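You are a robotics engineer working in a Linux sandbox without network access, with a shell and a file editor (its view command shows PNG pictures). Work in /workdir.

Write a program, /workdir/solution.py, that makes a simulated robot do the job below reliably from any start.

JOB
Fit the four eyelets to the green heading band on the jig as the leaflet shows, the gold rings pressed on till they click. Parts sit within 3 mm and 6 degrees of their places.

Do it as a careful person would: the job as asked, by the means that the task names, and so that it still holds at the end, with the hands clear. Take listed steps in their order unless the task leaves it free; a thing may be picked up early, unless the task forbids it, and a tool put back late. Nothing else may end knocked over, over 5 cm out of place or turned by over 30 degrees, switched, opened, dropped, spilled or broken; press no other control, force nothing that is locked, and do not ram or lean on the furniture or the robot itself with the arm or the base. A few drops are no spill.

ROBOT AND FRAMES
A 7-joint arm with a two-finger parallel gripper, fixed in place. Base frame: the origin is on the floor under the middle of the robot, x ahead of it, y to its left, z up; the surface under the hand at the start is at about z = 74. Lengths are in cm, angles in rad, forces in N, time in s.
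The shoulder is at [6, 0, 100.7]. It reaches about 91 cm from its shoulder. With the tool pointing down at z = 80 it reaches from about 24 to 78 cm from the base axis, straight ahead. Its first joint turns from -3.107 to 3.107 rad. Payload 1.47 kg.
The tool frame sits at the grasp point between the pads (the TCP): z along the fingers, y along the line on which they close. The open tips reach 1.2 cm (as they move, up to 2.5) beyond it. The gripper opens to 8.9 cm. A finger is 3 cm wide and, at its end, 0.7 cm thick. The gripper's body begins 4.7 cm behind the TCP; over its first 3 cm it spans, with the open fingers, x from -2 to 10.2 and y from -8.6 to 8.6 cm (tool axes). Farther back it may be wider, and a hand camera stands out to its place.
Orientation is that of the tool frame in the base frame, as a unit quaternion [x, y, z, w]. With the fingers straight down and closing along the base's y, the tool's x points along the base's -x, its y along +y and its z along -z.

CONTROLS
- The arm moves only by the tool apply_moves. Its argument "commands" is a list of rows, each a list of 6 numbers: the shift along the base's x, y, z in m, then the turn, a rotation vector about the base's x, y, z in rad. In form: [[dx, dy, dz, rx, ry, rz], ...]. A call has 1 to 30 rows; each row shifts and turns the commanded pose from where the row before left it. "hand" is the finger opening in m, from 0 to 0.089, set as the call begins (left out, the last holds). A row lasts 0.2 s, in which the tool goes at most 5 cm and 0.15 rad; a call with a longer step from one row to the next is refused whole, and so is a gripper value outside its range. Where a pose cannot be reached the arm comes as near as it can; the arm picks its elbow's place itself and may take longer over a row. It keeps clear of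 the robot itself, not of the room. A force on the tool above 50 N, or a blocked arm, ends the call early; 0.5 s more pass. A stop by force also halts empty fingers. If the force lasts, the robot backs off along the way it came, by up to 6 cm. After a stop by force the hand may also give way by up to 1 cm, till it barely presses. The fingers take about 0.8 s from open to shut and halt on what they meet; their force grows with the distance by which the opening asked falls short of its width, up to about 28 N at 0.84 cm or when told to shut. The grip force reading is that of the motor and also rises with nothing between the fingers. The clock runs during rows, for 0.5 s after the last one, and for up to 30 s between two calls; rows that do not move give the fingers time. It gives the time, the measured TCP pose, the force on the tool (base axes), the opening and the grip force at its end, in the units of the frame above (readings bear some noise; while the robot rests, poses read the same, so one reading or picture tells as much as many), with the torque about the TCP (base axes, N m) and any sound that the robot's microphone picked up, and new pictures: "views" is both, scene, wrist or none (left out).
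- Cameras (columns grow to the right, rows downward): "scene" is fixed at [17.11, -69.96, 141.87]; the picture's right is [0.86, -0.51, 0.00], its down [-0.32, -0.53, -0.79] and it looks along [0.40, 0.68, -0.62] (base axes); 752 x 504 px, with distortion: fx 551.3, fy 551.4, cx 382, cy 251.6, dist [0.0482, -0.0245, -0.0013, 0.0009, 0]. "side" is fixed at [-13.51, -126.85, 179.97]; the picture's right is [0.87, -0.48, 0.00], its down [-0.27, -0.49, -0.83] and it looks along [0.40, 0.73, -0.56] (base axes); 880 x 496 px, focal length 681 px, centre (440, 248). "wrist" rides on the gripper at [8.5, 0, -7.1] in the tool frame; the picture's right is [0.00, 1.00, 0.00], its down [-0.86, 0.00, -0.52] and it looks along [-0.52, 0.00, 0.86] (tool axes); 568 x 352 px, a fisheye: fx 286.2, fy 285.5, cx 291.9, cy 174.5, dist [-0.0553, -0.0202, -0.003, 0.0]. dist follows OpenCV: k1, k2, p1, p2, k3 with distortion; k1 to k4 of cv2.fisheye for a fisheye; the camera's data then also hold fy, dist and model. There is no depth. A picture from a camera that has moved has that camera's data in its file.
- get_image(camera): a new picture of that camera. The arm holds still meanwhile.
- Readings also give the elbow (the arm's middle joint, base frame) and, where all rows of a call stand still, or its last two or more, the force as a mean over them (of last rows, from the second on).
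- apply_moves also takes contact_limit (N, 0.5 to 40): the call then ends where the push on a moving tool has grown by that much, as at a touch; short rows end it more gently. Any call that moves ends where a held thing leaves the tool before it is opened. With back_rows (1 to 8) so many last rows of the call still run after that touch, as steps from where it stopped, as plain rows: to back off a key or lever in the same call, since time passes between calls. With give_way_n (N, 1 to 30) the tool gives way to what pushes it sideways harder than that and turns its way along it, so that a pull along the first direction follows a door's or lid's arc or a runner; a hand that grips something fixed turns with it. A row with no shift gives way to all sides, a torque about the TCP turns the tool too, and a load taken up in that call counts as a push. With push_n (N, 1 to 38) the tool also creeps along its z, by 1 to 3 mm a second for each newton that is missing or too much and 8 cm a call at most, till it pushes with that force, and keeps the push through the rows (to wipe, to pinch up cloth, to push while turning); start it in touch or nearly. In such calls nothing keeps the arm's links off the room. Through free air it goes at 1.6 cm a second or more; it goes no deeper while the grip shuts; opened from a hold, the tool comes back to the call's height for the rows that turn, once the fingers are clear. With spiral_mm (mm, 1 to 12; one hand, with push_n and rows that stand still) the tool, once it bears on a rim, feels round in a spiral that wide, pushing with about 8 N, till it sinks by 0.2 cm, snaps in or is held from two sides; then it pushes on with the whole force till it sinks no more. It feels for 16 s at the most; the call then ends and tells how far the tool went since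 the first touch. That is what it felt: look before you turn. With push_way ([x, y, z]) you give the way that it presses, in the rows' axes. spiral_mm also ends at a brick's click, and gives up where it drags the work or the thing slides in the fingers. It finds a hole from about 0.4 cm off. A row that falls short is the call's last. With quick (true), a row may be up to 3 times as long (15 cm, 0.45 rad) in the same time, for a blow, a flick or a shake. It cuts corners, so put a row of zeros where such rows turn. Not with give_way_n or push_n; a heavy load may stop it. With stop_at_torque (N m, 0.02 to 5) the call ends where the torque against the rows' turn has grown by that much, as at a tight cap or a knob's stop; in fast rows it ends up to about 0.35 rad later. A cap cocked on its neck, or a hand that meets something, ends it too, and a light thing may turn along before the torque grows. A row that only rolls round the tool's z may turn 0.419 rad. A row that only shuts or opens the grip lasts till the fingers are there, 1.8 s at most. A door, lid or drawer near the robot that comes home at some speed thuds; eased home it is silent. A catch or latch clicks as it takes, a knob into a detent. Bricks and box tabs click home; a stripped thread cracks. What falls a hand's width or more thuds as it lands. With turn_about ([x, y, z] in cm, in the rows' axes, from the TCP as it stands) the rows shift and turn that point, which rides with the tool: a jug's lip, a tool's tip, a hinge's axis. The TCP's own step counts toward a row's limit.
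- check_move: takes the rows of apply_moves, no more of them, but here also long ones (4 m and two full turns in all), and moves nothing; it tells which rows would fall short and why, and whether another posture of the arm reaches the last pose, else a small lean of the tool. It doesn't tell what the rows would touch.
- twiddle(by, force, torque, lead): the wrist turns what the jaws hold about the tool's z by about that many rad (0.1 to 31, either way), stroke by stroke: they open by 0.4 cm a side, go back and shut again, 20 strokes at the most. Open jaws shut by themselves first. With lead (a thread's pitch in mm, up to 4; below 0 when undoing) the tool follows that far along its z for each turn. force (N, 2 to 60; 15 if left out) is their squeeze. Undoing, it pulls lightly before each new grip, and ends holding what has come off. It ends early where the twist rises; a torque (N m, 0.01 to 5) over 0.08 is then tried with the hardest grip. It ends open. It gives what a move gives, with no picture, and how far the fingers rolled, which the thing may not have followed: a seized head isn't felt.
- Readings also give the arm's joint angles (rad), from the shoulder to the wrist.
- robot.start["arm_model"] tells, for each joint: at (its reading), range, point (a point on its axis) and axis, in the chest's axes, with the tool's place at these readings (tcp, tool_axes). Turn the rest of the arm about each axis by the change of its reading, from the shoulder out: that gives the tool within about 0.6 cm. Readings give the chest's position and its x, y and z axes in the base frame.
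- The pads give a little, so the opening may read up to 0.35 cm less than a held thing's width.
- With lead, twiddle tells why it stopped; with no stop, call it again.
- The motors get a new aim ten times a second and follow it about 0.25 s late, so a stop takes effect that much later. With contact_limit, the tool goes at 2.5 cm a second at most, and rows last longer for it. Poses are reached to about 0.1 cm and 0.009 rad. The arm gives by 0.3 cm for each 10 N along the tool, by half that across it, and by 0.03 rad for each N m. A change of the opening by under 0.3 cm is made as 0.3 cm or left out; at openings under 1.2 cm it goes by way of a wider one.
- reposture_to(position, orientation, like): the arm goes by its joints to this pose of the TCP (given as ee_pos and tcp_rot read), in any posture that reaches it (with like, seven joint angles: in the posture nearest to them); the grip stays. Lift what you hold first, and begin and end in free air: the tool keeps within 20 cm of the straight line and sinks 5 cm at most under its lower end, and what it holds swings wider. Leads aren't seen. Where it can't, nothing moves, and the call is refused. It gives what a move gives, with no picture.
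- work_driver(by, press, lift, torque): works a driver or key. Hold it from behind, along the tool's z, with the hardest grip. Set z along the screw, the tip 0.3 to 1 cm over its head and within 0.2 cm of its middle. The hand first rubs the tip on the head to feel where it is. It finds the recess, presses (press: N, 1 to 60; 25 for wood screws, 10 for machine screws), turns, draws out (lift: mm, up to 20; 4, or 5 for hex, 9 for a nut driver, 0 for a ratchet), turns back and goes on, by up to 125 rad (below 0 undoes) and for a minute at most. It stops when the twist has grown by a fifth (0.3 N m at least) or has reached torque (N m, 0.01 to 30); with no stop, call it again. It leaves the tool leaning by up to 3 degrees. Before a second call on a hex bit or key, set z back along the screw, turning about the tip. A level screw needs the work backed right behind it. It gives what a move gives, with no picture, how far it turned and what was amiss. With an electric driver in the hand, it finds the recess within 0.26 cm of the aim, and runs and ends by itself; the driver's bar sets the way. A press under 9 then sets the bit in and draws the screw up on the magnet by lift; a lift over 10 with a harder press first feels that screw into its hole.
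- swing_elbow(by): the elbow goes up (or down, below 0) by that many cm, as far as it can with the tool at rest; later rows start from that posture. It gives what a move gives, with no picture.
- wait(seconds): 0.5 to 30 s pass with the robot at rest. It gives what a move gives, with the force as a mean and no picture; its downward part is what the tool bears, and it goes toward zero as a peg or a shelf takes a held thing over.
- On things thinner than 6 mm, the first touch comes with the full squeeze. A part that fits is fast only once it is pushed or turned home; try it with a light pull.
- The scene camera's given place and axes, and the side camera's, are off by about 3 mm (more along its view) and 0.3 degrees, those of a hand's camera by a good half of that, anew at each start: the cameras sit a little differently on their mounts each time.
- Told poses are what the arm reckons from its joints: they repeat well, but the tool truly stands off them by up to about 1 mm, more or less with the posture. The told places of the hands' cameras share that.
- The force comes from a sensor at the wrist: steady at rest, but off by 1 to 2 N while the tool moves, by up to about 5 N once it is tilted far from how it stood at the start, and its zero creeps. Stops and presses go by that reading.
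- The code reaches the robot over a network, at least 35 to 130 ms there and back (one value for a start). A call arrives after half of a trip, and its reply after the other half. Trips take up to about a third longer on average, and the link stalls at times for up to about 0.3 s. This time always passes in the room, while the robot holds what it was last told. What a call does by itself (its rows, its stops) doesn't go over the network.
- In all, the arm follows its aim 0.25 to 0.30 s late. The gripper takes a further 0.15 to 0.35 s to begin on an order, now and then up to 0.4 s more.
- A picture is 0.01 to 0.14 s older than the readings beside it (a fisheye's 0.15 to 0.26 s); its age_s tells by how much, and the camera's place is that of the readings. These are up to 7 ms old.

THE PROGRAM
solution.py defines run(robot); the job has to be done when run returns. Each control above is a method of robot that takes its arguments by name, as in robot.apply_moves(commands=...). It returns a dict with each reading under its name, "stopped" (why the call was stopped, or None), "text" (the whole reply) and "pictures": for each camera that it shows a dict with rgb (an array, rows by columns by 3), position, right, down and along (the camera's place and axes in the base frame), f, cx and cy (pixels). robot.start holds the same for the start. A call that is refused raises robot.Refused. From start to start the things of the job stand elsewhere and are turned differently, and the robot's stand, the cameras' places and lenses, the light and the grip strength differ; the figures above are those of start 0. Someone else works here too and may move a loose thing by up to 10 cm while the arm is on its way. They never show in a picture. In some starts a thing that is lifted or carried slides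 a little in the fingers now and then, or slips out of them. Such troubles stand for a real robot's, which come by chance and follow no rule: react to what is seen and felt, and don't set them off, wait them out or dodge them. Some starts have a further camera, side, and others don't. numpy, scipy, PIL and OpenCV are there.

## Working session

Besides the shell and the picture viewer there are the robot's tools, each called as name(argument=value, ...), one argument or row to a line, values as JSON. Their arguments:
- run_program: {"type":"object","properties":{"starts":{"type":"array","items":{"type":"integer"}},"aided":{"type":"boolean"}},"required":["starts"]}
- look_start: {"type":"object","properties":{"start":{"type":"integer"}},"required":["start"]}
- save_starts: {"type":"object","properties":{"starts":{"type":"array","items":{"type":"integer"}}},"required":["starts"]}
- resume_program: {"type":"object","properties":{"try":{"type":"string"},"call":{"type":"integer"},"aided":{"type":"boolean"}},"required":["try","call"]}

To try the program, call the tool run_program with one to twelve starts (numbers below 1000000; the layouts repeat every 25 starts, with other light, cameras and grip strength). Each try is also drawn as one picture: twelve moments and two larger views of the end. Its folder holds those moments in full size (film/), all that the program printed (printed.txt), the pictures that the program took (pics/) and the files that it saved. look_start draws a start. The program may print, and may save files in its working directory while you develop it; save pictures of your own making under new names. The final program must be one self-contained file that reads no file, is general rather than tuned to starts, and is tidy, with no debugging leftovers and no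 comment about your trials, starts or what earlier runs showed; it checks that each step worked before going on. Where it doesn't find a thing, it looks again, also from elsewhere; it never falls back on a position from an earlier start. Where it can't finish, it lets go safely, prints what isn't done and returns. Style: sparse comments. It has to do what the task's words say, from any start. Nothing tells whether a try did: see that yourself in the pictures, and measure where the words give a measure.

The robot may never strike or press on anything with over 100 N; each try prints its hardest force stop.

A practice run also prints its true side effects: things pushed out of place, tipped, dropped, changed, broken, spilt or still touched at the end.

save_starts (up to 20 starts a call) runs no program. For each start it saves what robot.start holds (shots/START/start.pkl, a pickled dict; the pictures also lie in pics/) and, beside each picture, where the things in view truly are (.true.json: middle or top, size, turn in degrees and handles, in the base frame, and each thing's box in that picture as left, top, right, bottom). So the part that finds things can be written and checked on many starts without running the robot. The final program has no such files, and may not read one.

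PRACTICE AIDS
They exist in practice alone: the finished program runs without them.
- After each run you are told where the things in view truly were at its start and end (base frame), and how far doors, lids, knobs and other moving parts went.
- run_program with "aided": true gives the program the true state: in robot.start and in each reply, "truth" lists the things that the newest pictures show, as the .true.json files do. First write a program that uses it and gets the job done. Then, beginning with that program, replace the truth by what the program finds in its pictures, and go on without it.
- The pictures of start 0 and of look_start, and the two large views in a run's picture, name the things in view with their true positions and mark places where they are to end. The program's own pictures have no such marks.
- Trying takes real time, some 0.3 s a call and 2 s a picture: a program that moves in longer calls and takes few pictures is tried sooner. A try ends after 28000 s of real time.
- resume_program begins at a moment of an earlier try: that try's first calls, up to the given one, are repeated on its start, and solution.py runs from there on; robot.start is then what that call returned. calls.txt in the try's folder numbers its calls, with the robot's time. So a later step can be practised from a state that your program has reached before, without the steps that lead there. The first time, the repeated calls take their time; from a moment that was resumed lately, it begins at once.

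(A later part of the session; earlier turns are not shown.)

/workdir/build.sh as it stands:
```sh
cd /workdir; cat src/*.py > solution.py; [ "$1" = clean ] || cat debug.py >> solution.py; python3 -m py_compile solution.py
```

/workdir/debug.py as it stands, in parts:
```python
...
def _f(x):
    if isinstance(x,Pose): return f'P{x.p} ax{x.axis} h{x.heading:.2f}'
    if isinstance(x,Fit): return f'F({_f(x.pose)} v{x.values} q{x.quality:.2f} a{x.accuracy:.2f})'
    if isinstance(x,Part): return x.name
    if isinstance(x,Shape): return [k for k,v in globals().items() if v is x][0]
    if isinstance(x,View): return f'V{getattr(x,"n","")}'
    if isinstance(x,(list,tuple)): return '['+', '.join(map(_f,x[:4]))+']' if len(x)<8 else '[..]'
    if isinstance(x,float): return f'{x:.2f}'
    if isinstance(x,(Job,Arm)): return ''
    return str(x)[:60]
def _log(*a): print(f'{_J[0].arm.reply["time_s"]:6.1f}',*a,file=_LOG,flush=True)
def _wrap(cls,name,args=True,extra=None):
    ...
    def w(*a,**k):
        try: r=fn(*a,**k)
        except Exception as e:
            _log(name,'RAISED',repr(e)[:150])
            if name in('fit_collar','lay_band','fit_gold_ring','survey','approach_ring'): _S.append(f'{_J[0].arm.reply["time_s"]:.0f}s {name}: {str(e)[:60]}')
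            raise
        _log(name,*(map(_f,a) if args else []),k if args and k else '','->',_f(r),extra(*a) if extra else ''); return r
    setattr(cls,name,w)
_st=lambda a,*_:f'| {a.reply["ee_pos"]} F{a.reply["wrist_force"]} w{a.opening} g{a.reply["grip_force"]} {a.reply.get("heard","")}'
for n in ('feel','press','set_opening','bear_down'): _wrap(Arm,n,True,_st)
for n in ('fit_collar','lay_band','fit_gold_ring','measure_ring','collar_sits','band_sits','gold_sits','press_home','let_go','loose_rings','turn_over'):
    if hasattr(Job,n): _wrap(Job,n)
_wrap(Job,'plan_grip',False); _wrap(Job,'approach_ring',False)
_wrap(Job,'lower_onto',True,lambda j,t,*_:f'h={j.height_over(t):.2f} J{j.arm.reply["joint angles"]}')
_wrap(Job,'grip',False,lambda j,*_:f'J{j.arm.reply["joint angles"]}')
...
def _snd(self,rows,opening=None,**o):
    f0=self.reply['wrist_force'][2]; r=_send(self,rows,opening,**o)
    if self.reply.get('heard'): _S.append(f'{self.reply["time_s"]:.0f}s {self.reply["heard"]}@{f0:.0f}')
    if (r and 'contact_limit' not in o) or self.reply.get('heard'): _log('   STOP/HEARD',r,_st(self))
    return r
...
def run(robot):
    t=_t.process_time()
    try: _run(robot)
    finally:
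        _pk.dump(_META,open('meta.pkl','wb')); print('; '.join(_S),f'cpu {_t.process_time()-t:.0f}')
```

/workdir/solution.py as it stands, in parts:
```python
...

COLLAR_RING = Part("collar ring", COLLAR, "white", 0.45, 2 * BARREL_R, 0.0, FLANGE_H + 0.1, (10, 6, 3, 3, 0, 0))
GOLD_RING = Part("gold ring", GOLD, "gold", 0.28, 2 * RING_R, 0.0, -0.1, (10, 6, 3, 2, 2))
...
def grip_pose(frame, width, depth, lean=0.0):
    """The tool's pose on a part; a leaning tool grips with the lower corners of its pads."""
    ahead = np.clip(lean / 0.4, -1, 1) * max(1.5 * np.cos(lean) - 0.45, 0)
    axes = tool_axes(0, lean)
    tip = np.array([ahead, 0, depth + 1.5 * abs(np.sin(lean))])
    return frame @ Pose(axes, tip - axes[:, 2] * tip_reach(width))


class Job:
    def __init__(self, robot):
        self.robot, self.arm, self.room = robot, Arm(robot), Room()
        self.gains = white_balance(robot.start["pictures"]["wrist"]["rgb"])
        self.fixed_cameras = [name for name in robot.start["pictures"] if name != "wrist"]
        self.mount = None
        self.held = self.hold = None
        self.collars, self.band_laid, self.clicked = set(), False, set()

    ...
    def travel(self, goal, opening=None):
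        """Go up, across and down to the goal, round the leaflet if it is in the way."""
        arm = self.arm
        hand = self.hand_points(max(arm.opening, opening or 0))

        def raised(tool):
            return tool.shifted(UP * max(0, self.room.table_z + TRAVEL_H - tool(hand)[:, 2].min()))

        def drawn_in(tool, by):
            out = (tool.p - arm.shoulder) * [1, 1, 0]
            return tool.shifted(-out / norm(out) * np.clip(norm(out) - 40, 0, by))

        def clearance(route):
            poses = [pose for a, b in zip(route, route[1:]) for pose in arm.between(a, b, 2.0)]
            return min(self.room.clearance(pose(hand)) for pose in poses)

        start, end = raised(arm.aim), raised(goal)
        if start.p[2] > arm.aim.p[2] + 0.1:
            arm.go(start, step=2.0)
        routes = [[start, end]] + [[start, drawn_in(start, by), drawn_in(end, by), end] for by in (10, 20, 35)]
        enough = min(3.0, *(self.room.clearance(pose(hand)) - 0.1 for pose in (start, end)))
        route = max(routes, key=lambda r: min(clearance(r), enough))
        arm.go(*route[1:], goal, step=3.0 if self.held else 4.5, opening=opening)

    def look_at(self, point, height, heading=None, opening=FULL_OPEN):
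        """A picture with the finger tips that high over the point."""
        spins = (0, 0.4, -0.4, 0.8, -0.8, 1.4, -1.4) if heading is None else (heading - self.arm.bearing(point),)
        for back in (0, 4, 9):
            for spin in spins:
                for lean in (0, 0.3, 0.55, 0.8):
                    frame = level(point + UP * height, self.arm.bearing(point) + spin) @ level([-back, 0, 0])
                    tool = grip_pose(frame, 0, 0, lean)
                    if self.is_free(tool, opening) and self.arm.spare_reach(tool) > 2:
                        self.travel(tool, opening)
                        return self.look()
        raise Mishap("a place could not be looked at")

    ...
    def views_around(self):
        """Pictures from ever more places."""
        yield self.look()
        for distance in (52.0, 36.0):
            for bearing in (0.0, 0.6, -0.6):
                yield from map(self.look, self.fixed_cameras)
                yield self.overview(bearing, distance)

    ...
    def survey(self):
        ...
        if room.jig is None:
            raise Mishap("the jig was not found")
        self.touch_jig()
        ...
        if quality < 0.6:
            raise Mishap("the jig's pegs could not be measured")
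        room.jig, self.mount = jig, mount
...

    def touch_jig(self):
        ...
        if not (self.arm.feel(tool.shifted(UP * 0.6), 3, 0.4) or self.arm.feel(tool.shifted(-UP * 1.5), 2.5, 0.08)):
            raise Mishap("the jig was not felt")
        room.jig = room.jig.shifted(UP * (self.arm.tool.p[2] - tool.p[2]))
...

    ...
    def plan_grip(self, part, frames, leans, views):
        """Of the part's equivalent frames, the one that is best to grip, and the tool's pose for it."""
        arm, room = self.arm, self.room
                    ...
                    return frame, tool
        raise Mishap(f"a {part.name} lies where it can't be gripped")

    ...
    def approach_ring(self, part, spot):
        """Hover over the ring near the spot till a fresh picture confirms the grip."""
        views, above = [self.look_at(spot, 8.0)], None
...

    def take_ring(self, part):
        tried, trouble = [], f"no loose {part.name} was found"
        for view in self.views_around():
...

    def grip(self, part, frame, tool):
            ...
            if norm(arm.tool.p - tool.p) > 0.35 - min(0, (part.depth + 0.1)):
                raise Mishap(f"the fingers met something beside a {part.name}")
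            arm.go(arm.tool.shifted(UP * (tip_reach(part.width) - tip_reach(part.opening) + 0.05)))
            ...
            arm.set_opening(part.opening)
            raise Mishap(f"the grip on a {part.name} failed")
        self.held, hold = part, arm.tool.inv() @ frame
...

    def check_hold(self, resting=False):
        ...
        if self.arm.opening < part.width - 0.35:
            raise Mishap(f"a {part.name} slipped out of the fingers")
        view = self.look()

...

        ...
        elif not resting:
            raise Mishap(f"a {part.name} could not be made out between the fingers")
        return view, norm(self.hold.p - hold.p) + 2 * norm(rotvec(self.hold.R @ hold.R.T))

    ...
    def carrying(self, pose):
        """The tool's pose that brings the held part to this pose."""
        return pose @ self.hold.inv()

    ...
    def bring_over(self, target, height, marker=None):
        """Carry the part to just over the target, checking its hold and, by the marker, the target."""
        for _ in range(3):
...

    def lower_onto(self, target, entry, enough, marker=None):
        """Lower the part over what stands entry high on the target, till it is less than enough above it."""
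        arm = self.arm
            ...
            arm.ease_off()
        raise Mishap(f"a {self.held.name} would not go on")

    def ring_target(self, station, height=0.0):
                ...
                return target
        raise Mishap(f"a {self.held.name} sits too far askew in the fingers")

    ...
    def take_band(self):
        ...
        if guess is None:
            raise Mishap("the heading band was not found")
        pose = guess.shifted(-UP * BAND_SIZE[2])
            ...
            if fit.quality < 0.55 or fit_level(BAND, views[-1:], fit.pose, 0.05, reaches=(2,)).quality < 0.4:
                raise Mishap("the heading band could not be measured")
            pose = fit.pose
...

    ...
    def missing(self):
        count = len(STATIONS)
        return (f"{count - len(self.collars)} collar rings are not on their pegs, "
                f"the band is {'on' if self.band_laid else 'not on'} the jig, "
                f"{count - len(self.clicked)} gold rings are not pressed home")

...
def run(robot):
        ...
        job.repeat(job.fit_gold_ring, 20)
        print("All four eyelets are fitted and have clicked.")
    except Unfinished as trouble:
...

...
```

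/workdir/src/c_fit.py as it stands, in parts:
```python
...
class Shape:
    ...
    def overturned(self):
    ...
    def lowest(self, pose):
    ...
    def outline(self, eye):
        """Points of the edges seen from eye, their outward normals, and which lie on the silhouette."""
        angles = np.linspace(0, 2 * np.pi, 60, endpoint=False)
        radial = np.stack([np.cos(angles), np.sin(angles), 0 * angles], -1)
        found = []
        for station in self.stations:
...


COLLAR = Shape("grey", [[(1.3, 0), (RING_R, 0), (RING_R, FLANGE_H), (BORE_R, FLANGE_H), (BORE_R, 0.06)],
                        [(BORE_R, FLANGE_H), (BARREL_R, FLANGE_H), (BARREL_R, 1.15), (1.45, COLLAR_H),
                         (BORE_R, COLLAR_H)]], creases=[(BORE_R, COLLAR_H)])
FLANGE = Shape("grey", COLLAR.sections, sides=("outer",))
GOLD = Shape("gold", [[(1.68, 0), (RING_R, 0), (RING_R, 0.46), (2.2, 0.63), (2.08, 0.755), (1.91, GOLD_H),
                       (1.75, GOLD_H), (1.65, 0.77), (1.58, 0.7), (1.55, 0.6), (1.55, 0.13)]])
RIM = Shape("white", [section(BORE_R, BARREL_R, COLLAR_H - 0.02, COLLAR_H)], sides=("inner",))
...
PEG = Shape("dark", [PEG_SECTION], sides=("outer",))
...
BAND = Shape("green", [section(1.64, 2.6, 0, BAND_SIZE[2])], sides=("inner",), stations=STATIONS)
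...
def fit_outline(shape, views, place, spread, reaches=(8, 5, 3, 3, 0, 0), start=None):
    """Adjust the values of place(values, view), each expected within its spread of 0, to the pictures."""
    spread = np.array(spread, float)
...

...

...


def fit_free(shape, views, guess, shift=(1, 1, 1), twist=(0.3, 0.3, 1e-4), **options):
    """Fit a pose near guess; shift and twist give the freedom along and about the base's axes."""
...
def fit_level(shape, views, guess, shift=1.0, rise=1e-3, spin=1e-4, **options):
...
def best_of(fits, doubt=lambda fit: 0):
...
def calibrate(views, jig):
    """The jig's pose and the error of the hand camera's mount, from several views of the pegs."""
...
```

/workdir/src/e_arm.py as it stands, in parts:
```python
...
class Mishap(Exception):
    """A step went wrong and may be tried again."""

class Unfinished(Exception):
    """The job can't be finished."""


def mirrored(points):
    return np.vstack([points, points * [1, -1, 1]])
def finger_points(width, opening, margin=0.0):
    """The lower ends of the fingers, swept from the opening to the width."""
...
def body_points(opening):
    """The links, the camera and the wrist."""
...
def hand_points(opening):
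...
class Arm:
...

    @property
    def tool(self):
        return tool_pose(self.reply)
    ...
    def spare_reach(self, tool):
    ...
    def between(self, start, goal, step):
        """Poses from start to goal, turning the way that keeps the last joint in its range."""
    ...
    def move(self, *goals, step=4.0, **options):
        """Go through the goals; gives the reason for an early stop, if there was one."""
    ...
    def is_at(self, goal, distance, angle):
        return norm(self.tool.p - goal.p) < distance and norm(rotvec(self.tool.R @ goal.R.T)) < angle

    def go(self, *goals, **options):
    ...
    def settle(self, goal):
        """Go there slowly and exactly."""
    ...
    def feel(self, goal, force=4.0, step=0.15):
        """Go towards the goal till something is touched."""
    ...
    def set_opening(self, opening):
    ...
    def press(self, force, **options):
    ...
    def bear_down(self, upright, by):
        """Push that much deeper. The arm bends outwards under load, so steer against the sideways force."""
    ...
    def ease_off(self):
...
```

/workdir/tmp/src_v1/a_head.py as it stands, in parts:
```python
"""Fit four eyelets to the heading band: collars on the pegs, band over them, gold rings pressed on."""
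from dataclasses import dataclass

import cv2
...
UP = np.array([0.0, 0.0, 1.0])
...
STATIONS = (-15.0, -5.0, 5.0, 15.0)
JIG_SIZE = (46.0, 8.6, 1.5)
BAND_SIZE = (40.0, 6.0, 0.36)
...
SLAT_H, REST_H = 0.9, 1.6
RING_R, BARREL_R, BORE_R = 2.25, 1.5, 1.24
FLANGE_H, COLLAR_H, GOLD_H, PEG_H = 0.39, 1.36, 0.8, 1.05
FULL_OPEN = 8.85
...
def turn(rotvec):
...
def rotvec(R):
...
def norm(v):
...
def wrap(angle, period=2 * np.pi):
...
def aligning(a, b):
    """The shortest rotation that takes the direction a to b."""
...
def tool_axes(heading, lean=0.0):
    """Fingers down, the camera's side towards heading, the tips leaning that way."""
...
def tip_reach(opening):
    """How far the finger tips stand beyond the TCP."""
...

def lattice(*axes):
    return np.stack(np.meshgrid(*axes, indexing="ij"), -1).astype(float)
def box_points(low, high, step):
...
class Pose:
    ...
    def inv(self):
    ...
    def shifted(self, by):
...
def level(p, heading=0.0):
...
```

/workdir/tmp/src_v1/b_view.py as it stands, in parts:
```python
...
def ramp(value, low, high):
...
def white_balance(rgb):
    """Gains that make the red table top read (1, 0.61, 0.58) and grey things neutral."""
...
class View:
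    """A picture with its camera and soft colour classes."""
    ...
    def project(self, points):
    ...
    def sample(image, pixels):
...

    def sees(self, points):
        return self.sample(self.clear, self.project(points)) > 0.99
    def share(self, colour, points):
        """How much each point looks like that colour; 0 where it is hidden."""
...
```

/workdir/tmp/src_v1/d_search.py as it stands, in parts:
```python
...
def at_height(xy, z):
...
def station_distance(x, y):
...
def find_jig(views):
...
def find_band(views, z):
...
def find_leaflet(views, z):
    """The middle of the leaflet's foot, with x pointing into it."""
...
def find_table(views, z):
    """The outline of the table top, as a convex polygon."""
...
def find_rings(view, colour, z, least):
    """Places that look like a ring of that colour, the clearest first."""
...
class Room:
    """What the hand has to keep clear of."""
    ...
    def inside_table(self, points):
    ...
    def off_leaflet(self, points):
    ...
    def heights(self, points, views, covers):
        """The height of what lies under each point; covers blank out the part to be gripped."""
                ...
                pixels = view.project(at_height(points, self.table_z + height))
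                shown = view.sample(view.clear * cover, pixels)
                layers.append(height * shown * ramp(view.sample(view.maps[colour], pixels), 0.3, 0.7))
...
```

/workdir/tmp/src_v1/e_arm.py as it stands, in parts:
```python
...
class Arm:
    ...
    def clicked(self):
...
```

```bash
cd /workdir && cat > src/f_job.py <<'E'

# ---------------------------------------------------------------- the job

TRAVEL_H = 4.6
HOVER_H = 3.3
FLUSH = 0.08
BAND_TOP = FLANGE_H + BAND_SIZE[2]
REST_OFFSET = 13.0
PRESS_OPENING = 2.5
BACK_LEAN, TOPPLE = -0.62, 1.95


@dataclass(eq=False)
class Part:
    name: str
    shape: Shape
    colour: str      # by which it is spotted from afar
    contrast: float  # how clearly it has to stand out
    width: float     # where it is gripped
    squeeze: float   # the opening asked for to grip it
    depths: tuple    # heights of the finger tips over its underside, the best first
    reaches: tuple   # the edge searches that suit it where it lies

    @property
    def opening(self):
        return self.width + 1.3


COLLAR_RING = Part("collar ring", COLLAR, "white", 0.45, 2 * BARREL_R, 0, (FLANGE_H + 0.1,), (10, 6, 3, 3, 0, 0))
GOLD_RING = Part("gold ring", GOLD, "gold", 0.28, 2 * RING_R, 0, (-0.1, FLUSH), (10, 6, 3, 2, 2))
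HEADING_BAND = Part("heading band", BAND, "green", 0.45, BAND_SIZE[1], BAND_SIZE[1] - 0.45, (-0.5, FLUSH),
                    (14, 10, 6, 3, 2, 2))
OVERTURNED = {COLLAR_RING: replace(COLLAR_RING, shape=COLLAR.overturned(), width=2 * RING_R, depths=(0.7,)),
              GOLD_RING: replace(GOLD_RING, shape=GOLD.overturned(), depths=(FLUSH, 0.3))}


def grip_pose(frame, width, depth, lean=0.0):
    """The tool's pose on a part; a leaning tool grips with the lower corners of its pads."""
    ahead = np.clip(lean / 0.4, -1, 1) * max(1.5 * np.cos(lean) - 0.45, 0)
    axes = tool_axes(0, lean)
    tip = np.array([ahead, 0, depth + 1.5 * abs(np.sin(lean))])
    return frame @ Pose(axes, tip - axes[:, 2] * tip_reach(width))


class Job:
    def __init__(self, robot):
        self.robot, self.arm, self.room = robot, Arm(robot), Room()
        self.gains = white_balance(robot.start["pictures"]["wrist"]["rgb"])
        self.fixed_cameras = [name for name in robot.start["pictures"] if name != "wrist"]
        self.mount = None
        self.held = self.hold = None
        self.failed_grips = []
        self.collars, self.band_laid, self.clicked = set(), False, set()

    # ---- looking and travelling

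    def look(self, camera="wrist"):
        picture = self.robot.get_image(camera=camera)["pictures"][camera]
        return View(picture, self.gains, self.mount, self.arm.reply) if camera == "wrist" else View(picture)

    def seat(self, station, height=0.0):
        return self.room.jig([station, 0, height])

    def is_free(self, tool, opening):
        return (self.arm.spare_reach(tool) > 0.8 and abs(self.arm.spin(tool)) < 2.3
                and tool(body_points(opening))[:, 2].min() > self.room.table_z + 2.5
                and self.room.clearance(tool(hand_points(opening))) > 0.3)

    def travel(self, goal, opening=None):
        """Go up, across and down to the goal, round the leaflet if it is in the way."""
        arm = self.arm
        hand = hand_points(max(arm.opening, opening or 0))

        def raised(tool):
            return tool.shifted(UP * max(0, self.room.table_z + TRAVEL_H - tool(hand)[:, 2].min()))

        def drawn_in(tool, by):
            out = (tool.p - arm.shoulder) * [1, 1, 0]
            return tool.shifted(-out / norm(out) * np.clip(norm(out) - 40, 0, by))

        def clearance(route):
            poses = [pose for a, b in zip(route, route[1:]) for pose in arm.between(a, b, 2.0)]
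            return min(self.room.clearance(pose(hand)) for pose in poses)

        start, end = raised(arm.aim), raised(goal)
        if start.p[2] > arm.aim.p[2] + 0.1:
            arm.go(start, step=1.5)
        routes = [[start, end]] + [[start, drawn_in(start, by), drawn_in(end, by), end] for by in (10, 20, 35)]
        enough = min(3.0, *(self.room.clearance(pose(hand)) - 0.1 for pose in (start, end)))
        route = max(routes, key=lambda r: min(clearance(r), enough))
        arm.go(*route[1:], goal, step=3.0 if self.held else 4.5, opening=opening)

    def untwist(self):
        if self.arm.twisted:
            bearing = self.arm.bearing(self.arm.tool.p)
            self.travel(Pose(tool_axes(bearing), self.arm.ahead(bearing, 44, self.room.table_z + 18)))
            self.arm.untwist()

    def look_at(self, point, height, heading=None):
        """A picture with the finger tips that high over the point."""
        self.untwist()
        spins = (0, 0.4, -0.4, 0.8, -0.8, 1.4, -1.4) if heading is None else (heading - self.arm.bearing(point),)
        for back, spin, lean in product((0, 4, 9), spins, (0, 0.3, 0.55, 0.8)):
            frame = level(point + UP * height, self.arm.bearing(point) + spin) @ level([-back, 0, 0])
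            tool = grip_pose(frame, 0, 0, lean)
            if self.is_free(tool, FULL_OPEN) and self.arm.spare_reach(tool) > 2:
                self.travel(tool, FULL_OPEN)
                return self.look()
        raise Mishap("a place could not be looked at")

    def overview(self, bearing, distance=52.0):
        self.untwist()
        place = self.arm.ahead(bearing, distance, self.room.table_z + 30)
        self.travel(Pose(tool_axes(bearing, 0.7), place), FULL_OPEN)
        return self.look()

    def views_around(self):
        """Pictures from ever more places."""
        yield self.look()
        for distance, bearing in product((52.0, 36.0), (0.0, 0.6, -0.6)):
            yield from map(self.look, self.fixed_cameras)
            yield self.overview(bearing, distance)

    # ---- getting to know the table

    def survey(self):
        room = self.room
        views = [self.look()] + [self.overview(bearing) for bearing in (-0.4, 0.6, 0.0)]
        fixed = [self.look(name) for name in self.fixed_cameras]
        room.outline = find_table(views + fixed, room.table_z)
        room.leaflet = find_leaflet(views[1:], room.table_z) or find_leaflet(fixed, room.table_z)
        room.jig = next(filter(None, (find_jig([view]) for view in self.views_around())), None)
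        if room.jig is None:
            raise Mishap("the jig was not found")
        self.touch_jig()
        views = [self.look_at(self.seat(station), height, heading) for heading, station, height in
                 ((1.5, 0, 11), (1.5, 10, 5), (0, 10, 5), (0, 0, 12), (0, -10, 5), (-1.5, -10, 5), (-1.5, 0, 11))]
        jig, mount, quality = calibrate(views, room.jig)
        if quality < 0.6:
            raise Mishap("the jig's pegs could not be measured")
        room.jig, self.mount = jig, mount

    def touch_jig(self):
        room = self.room
        tool = grip_pose(level(room.jig.p), 0, 0)
        self.travel(tool.shifted(UP * HOVER_H), opening=0)
        if not (self.arm.feel(tool.shifted(UP * 0.6), 3, 0.4) or self.arm.feel(tool.shifted(-UP * 1.5), 2.5, 0.08)):
            raise Mishap("the jig was not felt")
        room.jig = room.jig.shifted(UP * (self.arm.tool.p[2] - tool.p[2]))
        room.table_z = room.jig.p[2] - JIG_SIZE[2]

    # ---- taking a part

    def loose_rings(self, part, view):
        """Where the view shows rings that aren't fitted yet; any that lie on the jig come first."""
        done = self.collars if part is COLLAR_RING else self.clicked
        spots = [spot for spot in find_rings(view, part.colour, self.room.table_z + 1.2, part.contrast)
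                 if self.room.inside_table(spot) > 1.5 and self.room.off_leaflet(spot) > 0
                 and all(norm(np.cross(self.seat(station, 0.8) - spot, view.pose.p - spot))
                         > 1.5 * norm(view.pose.p - spot) for station in done)]
        return sorted(spots, key=lambda spot: station_distance(*self.room.jig.inv()(spot)[:2]) > 5.5)

    def measure_ring(self, part, views, spot):
        """The fit of the ring that the last view shows nearest to the spot. Drops views that it has outdated."""
        spots = [s for s in self.loose_rings(part, views[-1]) if norm((s - spot)[:2]) < 14]
        if not spots:
            return None
        spot = min(spots, key=lambda s: norm(s - spot))
        sight = views[-1].pose.p - spot
        stances = [np.eye(3)] + [turn(turn(UP * a) @ [0.45, 0, 0]) for a in np.arange(5) * 0.4 * np.pi]
        guesses = [(shape, Pose(R, spot + sight / sight[2] * rise - R[:, 2] * 0.5))
                   for shape, rise, R in product((part.shape, OVERTURNED[part].shape), (-0.4, 1.2), stances)]

        def doubt(fit):
            sunk = self.room.table_z - fit.shape.lowest(fit.pose)
            return 0.5 * max(0, sunk - 0.3) + 0.05 * (fit.shape is not part.shape) + 0.1 * fit.pose.tilt

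        def best(views, guesses):
            return best_of((fit_free(shape, views, pose, reaches=part.reaches) for shape, pose in guesses), doubt)

        fit = best(views[-1:], guesses)
        if len(views) > 1:
            joint = best(views, [(fit.shape, fit.pose)] + guesses)
            if joint.quality > fit.quality - 0.2:
                fit = joint
            else:
                del views[:-1]
        if fit.pose.tilt < 0.08:
            fit = fit_level(fit.shape, views, level(fit.pose.p), rise=1.0, reaches=part.reaches)
        fitted = any(norm(fit.pose.p - self.seat(station, BAND_TOP)) < 0.7 for station in self.clicked)
        return fit if fit.quality > 0.4 and not fitted else None

    def plan_grip(self, part, frames, leans, views):
        """Of the part's equivalent frames, the one that is best to grip, and the tool's pose for it."""
        arm, room = self.arm, self.room
        plans = [(frame, grip_pose(frame, part.width, depth, lean), abs(lean) + 2 * (depth != part.depths[0]))
                 for frame, lean, depth in product(frames, leans, part.depths)]
        plans = [p for p in plans if arm.spare_reach(p[1]) > 0.8 and abs(arm.spin(p[1])) < 2.3]
        if plans:
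            hand = hand_points(part.opening)
            costs = np.array([
                cost + 0.1 * arm.spin(tool) ** 2 + 0.3 * tool.angle_to(arm.tool)
                + 0.2 * max(0, 3 - arm.spare_reach(tool)) + 0.5 * max(0, 2.5 - room.clearance(tool(hand)))
                + sum(3 * ramp(tool.angle_to(other), 0.6, 0.2) for other in self.failed_grips
                      if norm(tool.p - other.p) < 4)
                for _, tool, cost in plans])
            covers = [view.without(frames[0](self.extent(part))) for view in views]
            for margin, weight in ((0.1, 8.0), (0.7, 1.0)):
                tips = np.array([tool(finger_points(part.width, part.opening, margin)) for _, tool, _ in plans])
                costs += weight * np.maximum(room.heights(tips, views, covers) - tips[..., 2], 0).max(axis=1)
            for frame, tool, _ in (plans[index] for index in np.argsort(costs)):
                if all(self.is_free(tool.shifted(frame.axis * rise), part.opening) for rise in (0, 3.5)):
                    return frame, tool
        raise Mishap(f"a {part.name} lies where it can't be gripped")

    @staticmethod
    def extent(part):
        """Points that span the part, in pieces short enough to stay convex in a fisheye's picture."""
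        if part is HEADING_BAND:
            return [box_points((x - 5, -part.width / 2, 0), (x + 5, part.width / 2, BAND_SIZE[2]), 1) for x in STATIONS]
        return [np.vstack([circle(24) * r + UP * h for r, h in np.vstack(part.shape.sections)])]

    def approach_ring(self, part, spot):
        """Hover over the ring near the spot till a fresh picture confirms the grip."""
        views, above = [self.look_at(spot, 8.0)], None
        for _ in range(6):
            fit = self.measure_ring(part, views, spot)
            if fit is None:
                return None
            lying, spot = part if fit.shape is part.shape else OVERTURNED[part], fit.pose.p
            frames = [Pose(aligning(UP, fit.pose.axis) @ turn(UP * (self.arm.bearing(spot) + spin)), spot)
                      for spin in np.radians(np.arange(-130, 131, 10))]
            frame, tool = self.plan_grip(lying, frames, np.arange(-3, 12) / 10, views)
            hover, above = above, tool.shifted(frame.axis * 3.5)
            if hover and len(views) > 1 and norm(above.p - hover.p) < 1 and above.angle_to(hover) < 0.3:
                return lying, frame, tool
            self.travel(above, lying.opening)
            views = views[-2:] + [self.look()]
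        return None

    def find_ring(self, part):
        tried, trouble = [], f"no loose {part.name} was found"
        for view in self.views_around():
            for spot in self.loose_rings(part, view):
                if sum(norm(spot - other) < 3 for other in tried) < 2:
                    tried.append(spot)
                    try:
                        found = self.approach_ring(part, spot)
                    except Mishap as mishap:
                        found, trouble = None, str(mishap)
                    if found:
                        return found
        raise Mishap(trouble)

    def take_band(self):
        part, z = HEADING_BAND, self.room.table_z + REST_H + BAND_SIZE[2]
        guess = next(filter(None, (find_band([view], z) for view in self.views_around())), None)
        views = [self.look_at(guess.p, 15.0, wrap(guess.heading + np.pi / 2, np.pi))] if guess else []
        guess = guess and find_band(views, z)
        if guess is None:
            raise Mishap("the heading band was not found")
        pose = guess.shifted(-UP * BAND_SIZE[2])
        for height in (7.0, 3.5, None):
            fit = fit_free(BAND, views, pose, twist=(0.1, 0.1, 0.1), reaches=part.reaches)
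            if fit.quality < 0.55 or fit_level(BAND, views[-1:], fit.pose, 0.05, reaches=(2,)).quality < 0.4:
                raise Mishap("the heading band could not be measured")
            pose = fit.pose
            frame, tool = self.plan_grip(part, [pose, pose @ level([0, 0, 0], np.pi)], [0.0], views)
            if height:
                self.travel(tool.shifted(frame.axis * height), part.opening)
                views.append(self.look())
        self.grip(part, frame, tool)

    def grip(self, part, frame, tool):
        arm = self.arm
        self.failed_grips.append(tool)
        arm.settle(tool.shifted(frame.axis * 1.8))
        if arm.feel(tool, 3.0, 0.2):
            if norm(arm.tool.p - tool.p) > 0.35 - min(0, part.depths[0] + 0.1):
                raise Mishap(f"the fingers met something beside a {part.name}")
            arm.go(arm.tool.shifted(UP * (tip_reach(part.width) - tip_reach(part.opening) + 0.05)))
        arm.set_opening(part.squeeze)
        if abs(arm.opening - part.width) > 0.4:
            arm.set_opening(max(part.opening, arm.opening + 0.5))
            raise Mishap(f"the grip on a {part.name} failed")
        self.held, hold = part, arm.tool.inv() @ frame
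        self.hold = Pose(hold.R, hold.p * [1, 0, 1])
        self.check_hold(resting=True)
        arm.go(arm.aim.shifted(UP * 1.5), step=0.5)
        self.failed_grips.pop()

    @property
    def holding(self):
        return self.held is not None and self.arm.opening > self.held.width - 0.35

    def check_hold(self, resting=False):
        """Measure how the part sits between the fingers; gives the picture and how far the part has shifted."""
        part, hold, tool = self.held, self.hold, self.arm.tool
        if not self.holding:
            raise Mishap(f"a {part.name} slipped out of the fingers")
        view = self.look()

        def fit(sink, start=(0, 0)):
            def place(values, _):
                return tool @ Pose(turn([0, values[3], values[4]]) @ hold.R, hold.p + values[:3])
            return fit_outline(part.shape, [view], place, [0.6, 0.1, sink, 0.3, 0.01],
                               start=[start[0], 0, 0, start[1], 0])

        # Depth shows poorly, so it is left free only once the part is seen to have shifted.
        best = fit(1e-3)
        if not resting and (abs(best.values[0]) > 0.15 or abs(best.values[3]) > 0.05 or best.quality < 0.45):
            best = best_of(fit(0.4, start) for start in product((0, -0.5, 0.5), (0, -0.3, 0.3)))
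        if best.quality > 0.3:
            self.hold = tool.inv() @ best.pose
        elif not resting:
            raise Mishap(f"a {part.name} could not be made out between the fingers")
        return view, norm(self.hold.p - hold.p) + 2 * self.hold.angle_to(hold)

    # ---- putting a part down

    def carrying(self, pose):
        """The tool's pose that brings the held part to this pose."""
        return pose @ self.hold.inv()

    def height_over(self, target):
        return (self.arm.tool @ self.hold).p[2] - target.p[2]

    def release(self):
        part, self.held = self.held, None
        self.arm.ease_off()
        self.arm.set_opening(part.opening)

    def let_go(self):
        """Set down whatever is held on what lies under it, and lift the hand clear."""
        arm = self.arm
        if self.holding:
            if arm.push < 3:
                arm.feel(arm.aim.shifted(-UP * (self.height_over(level(UP * self.room.table_z)) + 0.5)), step=0.25)
            self.release()
        self.held = None
        arm.rise(np.clip(self.room.table_z + 10 - arm.tool.p[2], 0, 6), 1.2)

    def bring_over(self, target, height, marker=None):
        """Carry the part to just over the target, checking its hold and, by the marker, the target."""
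        for _ in range(3):
            hover = target.shifted(UP * HOVER_H)
            if marker:
                eye = self.carrying(hover)(self.eye) - hover.p
                hover = hover.shifted(-target.R[:, 0] * (4.8 - HOVER_H * (eye @ target.R[:, 0]) / eye[2]))
            self.travel(self.carrying(hover))
            view, change = self.check_hold()
            if change < 0.4:
                break
        if marker:
            seen = fit_level(marker, [view], level(at_height(target.p, self.room.jig.p[2])), 0.2, reaches=(5, 3, 0, 0))
            if seen.quality > 0.6 and norm(seen.values[:2]) < 0.3:
                target = target.shifted(seen.values[:3])
        self.arm.settle(self.carrying(target.shifted(UP * height)))
        return target

    def put_onto(self, target, entry, enough, marker=None):
        """Lower the part over what stands entry high on the target, till it is less than enough above it."""
        arm = self.arm
        for _ in range(3):
            exact = self.bring_over(target, entry + 0.45, marker)
            arm.feel(self.carrying(exact.shifted(-UP * 0.3)))
            for options in (dict(give_way_n=1.5), dict(spiral_mm=5)):
                if self.holding and self.height_over(target) > enough:
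                    arm.press(7, **options)
            if self.height_over(target) < max(enough, entry - 0.35):
                return self.release()
            arm.ease_off()
        raise Mishap(f"a {self.held.name} would not go on")

    def ring_target(self, point):
        for spin in (0, 0.5, -0.5, 1, -1, 1.6, -1.6):
            target = level(point, self.arm.bearing(point) + spin)
            if self.is_free(self.carrying(target), self.held.opening):
                return target
        raise Mishap(f"a {self.held.name} sits too far askew in the fingers")

    def bare_place(self):
        """A place with nothing but table round it, facing sideways, where the hand can lie nearly flat."""
        arm, view = self.arm, self.overview(0.0, 36.0)
        area = box_points((-17, -9, 0), (17, 9, 0), 0.7)
        places = [level(arm.ahead(bearing, distance, self.room.table_z), bearing + side * np.pi / 2)
                  for bearing, distance, side in product(np.arange(-6, 7) / 10, (34, 30), (1,))]
        return max(places, key=lambda place: view.share("table", place(area)).mean())

    def turn_over(self, part, spot):
        """Set the ring down on a bare place, tip it past upright there and let it topple."""
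        place = self.bare_place()
        found = self.approach_ring(part, spot)
        if found is None:
            raise Mishap(f"a {part.name} was lost from sight")
        lying = found[0]
        self.grip(*found)
        self.bring_over(place, 1.0)
        self.let_go()
        tool = grip_pose(place, lying.width, FLUSH, BACK_LEAN)
        self.travel(tool.shifted(UP * TRAVEL_H))
        self.grip(lying, place, tool)
        self.travel(self.carrying(place @ Pose(turn([0, -TOPPLE, 0]), UP * (RING_R + TRAVEL_H))))
        self.let_go()

    # ---- the leaflet's steps

    def sits(self, shape, view, station, height=0.0, least=0.55):
        reaches = (6, 3, 2, 2) if shape is GOLD else (6, 3, 0, 0)
        fit = fit_level(shape, [view], level(self.seat(station, height)), reaches=reaches)
        return fit.quality > least and norm(fit.values[:2]) < 0.27

    def inspect(self):
        """For each thing that may be seen round a peg, the stations that show it."""
        shown = {"collar": set(), "cloth": set(), "band": set(), "gold": set()}
        for pair in sorted((STATIONS[:2], STATIONS[2:]), key=lambda p: norm(self.seat(p[0]) - self.arm.tool.p)):
            view = self.look_at(self.seat(np.mean(pair)), 9.0)
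            for station in pair:
                green = np.mean(view.share("green", self.seat(station, BAND_TOP) + 2.5 * circle(24)) > 0.5)
                rim = self.sits(RIM, view, station)
                for name, seen in (("collar", rim and self.sits(FLANGE, view, station)),
                                   ("cloth", green > 0.15),
                                   ("band", rim and green > 0.85),
                                   ("gold", self.sits(GOLD, view, station, BAND_TOP, 0.4))):
                    if seen:
                        shown[name].add(station)
        return shown

    def place_ring(self, part, stations):
        """Put a loose ring on the farthest of the stations, so that later ones needn't pass over it."""
        lying, frame, tool = self.find_ring(part)
        if lying is not part:
            return self.turn_over(part, frame.p)
        self.grip(part, frame, tool)
        station = max(stations, key=lambda s: norm(self.seat(s) - frame.p))
        if part is COLLAR_RING:
            self.put_onto(self.ring_target(self.seat(station)), PEG_H, 0.25, PEG)
        else:
            self.put_onto(self.ring_target(self.seat(station, BAND_TOP)), COLLAR_H - BAND_TOP, 0.32, RIM)

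    def band_target(self, point):
        heading = (self.arm.tool @ self.hold).heading
        return level(point, heading + wrap(self.room.jig.heading - heading, np.pi))

    def lay_band(self):
        self.take_band()
        self.put_onto(self.band_target(self.seat(0, FLANGE_H)), COLLAR_H - FLANGE_H, 0.35)

    def put_band_back(self):
        self.take_band()
        rest = max((self.room.jig([0, side * REST_OFFSET, 0]) for side in (-1, 1)), key=norm)
        self.bring_over(self.band_target(rest), 2.5)
        self.let_go()

    def press_home(self, station, spin):
        """Press the gold ring that lies on its collar from above, ever harder, till it clicks."""
        arm, point = self.arm, self.seat(station, BAND_TOP + GOLD_H + 0.6)
        tool = grip_pose(level(point, arm.bearing(point) + spin), PRESS_OPENING, 0)
        self.travel(tool.shifted(UP * 1.5), PRESS_OPENING)
        arm.settle(tool)
        before = arm.clicks
        if arm.feel(tool.shifted(-UP), 3, 0.1):
            for _ in range(16):
                if arm.clicks > before or arm.push > 42 or arm.bear_down(tool, 0.22):
                    break
        if arm.clicks > before:
            self.clicked.add(station)
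        arm.rise(2.0)
        return station in self.clicked

    def advance(self):
        """Look at the jig and take the step that is due; true once the job is seen to be done."""
        if self.mount is None:
            self.survey()
        shown, every = self.inspect(), set(STATIONS)
        banded = shown["band"] | shown["gold"]
        self.band_laid = banded == every or self.band_laid and bool(self.clicked or len(banded) >= 2)
        self.collars = every if self.band_laid else shown["collar"]
        if self.band_laid:
            for station in shown["gold"] - self.clicked:
                if not any(self.press_home(station, spin) for spin in (0, 1.2)):
                    self.turn_over(GOLD_RING, self.seat(station))
                    return False
            if self.clicked == every:
                return shown["gold"] == every == shown["cloth"]
            self.place_ring(GOLD_RING, every - self.clicked)
        elif shown["cloth"]:
            self.put_band_back()
        elif self.collars == every:
            self.lay_band()
        else:
            self.place_ring(COLLAR_RING, every - self.collars)
        return False

    def missing(self):
        count = len(STATIONS)
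        return (f"{count - len(self.collars)} collar rings are not on their pegs, "
                f"the band is {'on' if self.band_laid else 'not on'} the jig, "
                f"{count - len(self.clicked)} gold rings are not pressed home")


def run(robot):
    job, done, troubles = Job(robot), False, []
    for _ in range(36):
        try:
            done = job.advance()
        except (Mishap, robot.Refused) as mishap:
            troubles.append(str(mishap))
            job.let_go()
        if done or troubles[-4:] == troubles[-1:] * 4 != []:
            break
    job.let_go()
    job.arm.move(job.arm.aim.shifted(UP * 6), opening=FULL_OPEN)
    if done:
        print("All four eyelets are fitted and have clicked.")
    else:
        print(f"Not done: {job.missing()} ({troubles[-1] if troubles else 'a step could not be confirmed'}).")
E
python3 - <<'E'
def sub(p,*pairs):
    s=open(p).read()
    for a,b in pairs:
        assert a in s,(p,a); s=s.replace(a,b)
    open(p,'w').write(s)
sub('src/a_head.py',("from dataclasses import dataclass\n","from dataclasses import dataclass, replace\nfrom itertools import product\n"),
("def lattice(","""def circle(count):
    angles = np.linspace(0, 2 * np.pi, count, endpoint=False)
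    return np.stack([np.cos(angles), np.sin(angles), 0 * angles], -1)


def lattice("""),
("""    @property
    def axis(""","""    def angle_to(self, other):
        return np.arccos(np.clip(((self.R * other.R).sum() - 1) / 2, -1, 1))

    @property
    def axis("""))
sub('src/c_fit.py',("""        angles = np.linspace(0, 2 * np.pi, 60, endpoint=False)
        radial = np.stack([np.cos(angles), np.sin(angles), 0 * angles], -1)
        found = []""","        radial, found = circle(60), []"))
sub('src/b_view.py',("    def sees(self","""    def without(self, pieces):
        \"\"\"The clear part of the picture, less these convex pieces and a margin round them.\"\"\"
        mask = np.ones_like(self.clear)
        for piece in self.project(pieces):
            cv2.fillConvexPoly(mask, cv2.convexHull(piece.astype(np.int32)), 0)
        return cv2.erode(mask, np.ones((9, 9))) * self.clear

    def sees(self"""))
sub('src/d_search.py',("view.sample(view.clear * cover, pixels)","view.sample(cover, pixels)"))
sub('src/e_arm.py',('''class Unfinished(Exception):
    """The job can't be finished."""


''',''),("norm(rotvec(self.tool.R @ goal.R.T)) < angle","self.tool.angle_to(goal) < angle"))
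sub('src/f_job.py',("        self.mount = None\n        self.held","        self.eye = self.arm.tool.inv()(robot.start[\"pictures\"][\"wrist\"][\"position\"])\n        self.mount = None\n        self.held"))
sub('debug.py',("if name in('fit_collar','lay_band','fit_gold_ring','survey','approach_ring'): _S.append(f'{_J[0].arm.reply[\"time_s\"]:.0f}s {name}: {str(e)[:60]}')",
"if name in('advance','approach_ring'): _S.append(f'{_J[0].arm.reply[\"time_s\"]:.0f}s '+('SLIP' if 'left the tool' in str(e) else str(e)[:45]))"),
("('fit_collar','lay_band','fit_gold_ring','measure_ring','collar_sits','band_sits','gold_sits','press_home','let_go','loose_rings','turn_over')","('advance','lay_band','put_band_back','measure_ring','inspect','press_home','let_go','loose_rings','turn_over','bare_place')"),
("'lower_onto'","'put_onto'"),("'set_opening','bear_down')","'set_opening','bear_down','untwist')"),
("if isinstance(x,Shape): return [k for k,v in globals().items() if v is x][0]","if isinstance(x,Shape): return ([k for k,v in globals().items() if v is x]+['OVERTURNED'])[0]\n    if isinstance(x,dict): return str({k:sorted(v) for k,v in x.items()})"),
("F({_f(x.pose)}","F({_f(x.pose)} {_f(x.shape)}"),
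("print('; '.join(_S),","print('; '.join(_S)[:420],"),
('''_S.append(f'{self.reply["time_s"]:.0f}s {self.reply["heard"]}@{f0:.0f}')''','''_S.append(f'{self.reply["heard"]}{f0:.0f}')'''),
("    return r\nArm.send","    if 'out of reach' in self.reply['text']: _log('   SHORT',self.reply['text'].split('out of reach')[1][30:160].split(chr(10))[0],self.reply['joint angles'],_st(self))\n    return r\nArm.send"),
("        _log(name,*(map","        if name in('turn_over','put_band_back','untwist'): _S.append(f'{_J[0].arm.reply[\"time_s\"]:.0f}s {name}')\n        _log(name,*(map"))
open('sub.py','w').write('''def sub(p,*pairs):
    s=open(p).read()
    for a,b in pairs:
        assert a in s,(p,a); s=s.replace(a,b)
    open(p,'w').write(s)
''')
E
cat > tmp/e2.py <<'E'

def _exp(robot):
    job=Job(robot); job.survey()
    # overturn a gold ring and a collar with the same procedure
    for part in (GOLD_RING,COLLAR_RING):
        lying,frame,tool=job.find_ring(part)
        if part is COLLAR_RING: COLLAR_RING.width=4.5; COLLAR_RING.depths=(FLUSH,)
        try: job.turn_over(part,frame.p)
        except Mishap as m: print(m); job.let_go()
        COLLAR_RING.width=3.0; COLLAR_RING.depths=(0.49,)
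        p=at_height(job.arm.tool([0,0,1]),74.5)
        f=job.approach_ring(part,p); print(f and (f[0] is part,f[1].p))
        job.let_go()
_run=_exp
E
sh build.sh; cat tmp/e2.py >> solution.py
```

```text
(no output)
```

run_program(
  starts=[0],
  aided=true,
)

```text
start 0: the program ran to its end; ended at 155 s after 93 calls; force stops 0; side effects: none; picture: runs/014_start0/film.png
truly, at the start (base frame, cm): collar ring middle [72.4, 28.0, 74.7], turned -176.0 degrees; collar ring middle [40.9, 36.4, 74.7], turned 6.0 degrees; collar ring middle [58.6, 46.5, 74.7], turned 36.0 degrees; collar ring middle [74.4, 40.4, 74.7], turned 58.0 degrees; heading band middle [68.2, 0.0, 75.8], turned -90.0 degrees; face ring middle [55.2, -32.7, 75.3], turned -80.0 degrees; face ring middle [55.2, -39.5, 75.3], turned -90.0 degrees; face ring middle [63.9, -30.4, 75.3], turned -94.0 degrees; face ring middle [64.2, -39.8, 75.3], turned -90.0 degrees
truly, at the end (base frame, cm): collar ring middle [72.4, 28.0, 74.7], turned -176.0 degrees; collar ring middle [40.9, 36.4, 74.7], turned 6.0 degrees; collar ring middle [58.6, 46.5, 74.7], turned 36.0 degrees; collar ring middle [74.7, 40.6, 74.7], turned 57.0 degrees; heading band middle [68.2, 0.0, 75.8], turned -90.0 degrees; face ring middle [55.2, -32.7, 75.3], turned -80.0 degrees; face ring middle [55.2, -39.5, 75.3], turned -90.0 degrees; face ring middle [63.9, -30.4, 75.3], turned -94.0 degrees; face ring middle [40.3, -1.5, 74.4], turned 58.0 degrees; fabric bolt middle [96.2, 50.0, 76.1], turned -94.0 degrees
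the grip on a gold ring failed
(True, array([40.19, -1.5 , 73.92]))
the grip on a collar ring failed
(True, array([74.69, 40.49, 74.04]))
109s untwist cpu 15
```

```bash
cd /workdir && grep -v "fit_level\|loose_rings\|plan_grip" runs/014_start0/log.txt | cut -c1-230 | awk '$1>62 && $1<95'; grep -c . runs/014_start0/calls.txt
```

```text
  63.6 measure_ring  gold ring [V21wr, V22wr] [ 64.11 -39.83  74.89]  -> F(P[ 64.1  -39.83  74.87] ax[-0. -0.  1.] h0.00 GOLD v[ 0.01 -0.01  0.01  0.   -0.    0.  ] q0.86 a0.68) 
  63.6 approach_ring  -> [gold ring, P[ 64.1  -39.83  74.87] ax[-0. -0.  1.] h-1.12, P[ 64.12 -39.85  77.26] ax[ 0.04 -0.09 -1.  ] h-1.12] 
  69.2 feel  P[ 64.12 -39.85  77.26] ax[ 0.04 -0.09 -1.  ] h-1.12 3.00 0.20  -> None | [64.11, -39.83, 77.18] F[0.1, -0.1, 0.3] w5.77 g0.0 
  71.3 set_opening  0  -> None | [64.11, -39.84, 77.2] F[0.1, -0.2, 0.4] w4.48 g27.2 
  71.3 check_hold  {'resting': True} -> [V23wr, 0.15] P[-0.26  0.12  2.32] ax[ 0.12 -0.   -0.99] h0.00 w4.48 last F(P[ 63.99 -39.87  74.87] ax[ 0.01 -0.01  1.  ] h-1.12 GOLD v[-0.01  0.12 -0.   -0.02 -0.  ] q0.70 a0.54)
  73.0 grip  -> None J[-0.342, 1.021, -0.426, 1.101, 0.367, 1.002, 0.377]
  80.0 check_hold   -> [V24wr, 0.15] P[-0.25 -0.01  2.32] ax[ 0.11 -0.   -0.99] h0.00 w4.48 last F(P[39.96 -0.11 77.31] ax[ 0.   -0.01  1.  ] h1.57 GOLD v[ 0.01 -0.13 -0.    0.01  0.  ] q0.92 a0.48)
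  83.8 feel  P[40.01 -0.01 75.86] ax[ 0.    0.11 -0.99] h1.57 {'step': 0.25} -> stopped in row 5: the force on the tool changed by as much a | [40.04, -0.06, 76.52] F[0.4, -0.1, 0.7] w4.48 g27.1 
  85.2 set_opening  5.80  -> None | [40.04, -0.06, 76.52] F[0.1, -0.1, 0.2] w5.77 g0.2 
  87.2 let_go   -> None 
93
```

```bash
cd /workdir && grep -v "fit_level\|loose_rings\|plan_grip" runs/014_start0/log.txt | cut -c1-230 | awk '$1>94 && $1<110'; awk '$2>86 && $2<110' runs/014_start0/calls.txt
```

```text
  96.5 feel  P[40.    0.6  76.86] ax[-0.   -0.58 -0.81] h1.57 3.00 0.20  -> None | [39.99, 0.57, 76.9] F[-0.5, -0.2, 0.7] w5.77 g0.1 
  99.1 set_opening  0  -> None | [40.36, 0.94, 77.46] F[-0.1, 3.7, 13.7] w0.0 g22.2 
 101.3 set_opening  5.80  -> None | [40.35, 0.95, 77.49] F[-0.6, -0.3, 0.4] w5.77 g0.0 
 101.3 grip RAISED Mishap('the grip on a gold ring failed')
 101.3 turn_over RAISED Mishap('the grip on a gold ring failed')
 103.3 let_go   -> None 
 109.0 untwist   -> None | [50.0, 1.12, 91.96] F[-0.2, -0.2, -0.1] w5.77 g0.2 
54 87.2 s apply_moves
55 89.5 s apply_moves
56 91.7 s apply_moves
57 92.7 s apply_moves
58 93.7 s apply_moves
59 96.5 s apply_moves
60 99.1 s apply_moves
61 101.3 s apply_moves
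62 103.3 s apply_moves
63 107.9 s apply_moves
64 109.0 s reposture_to
```

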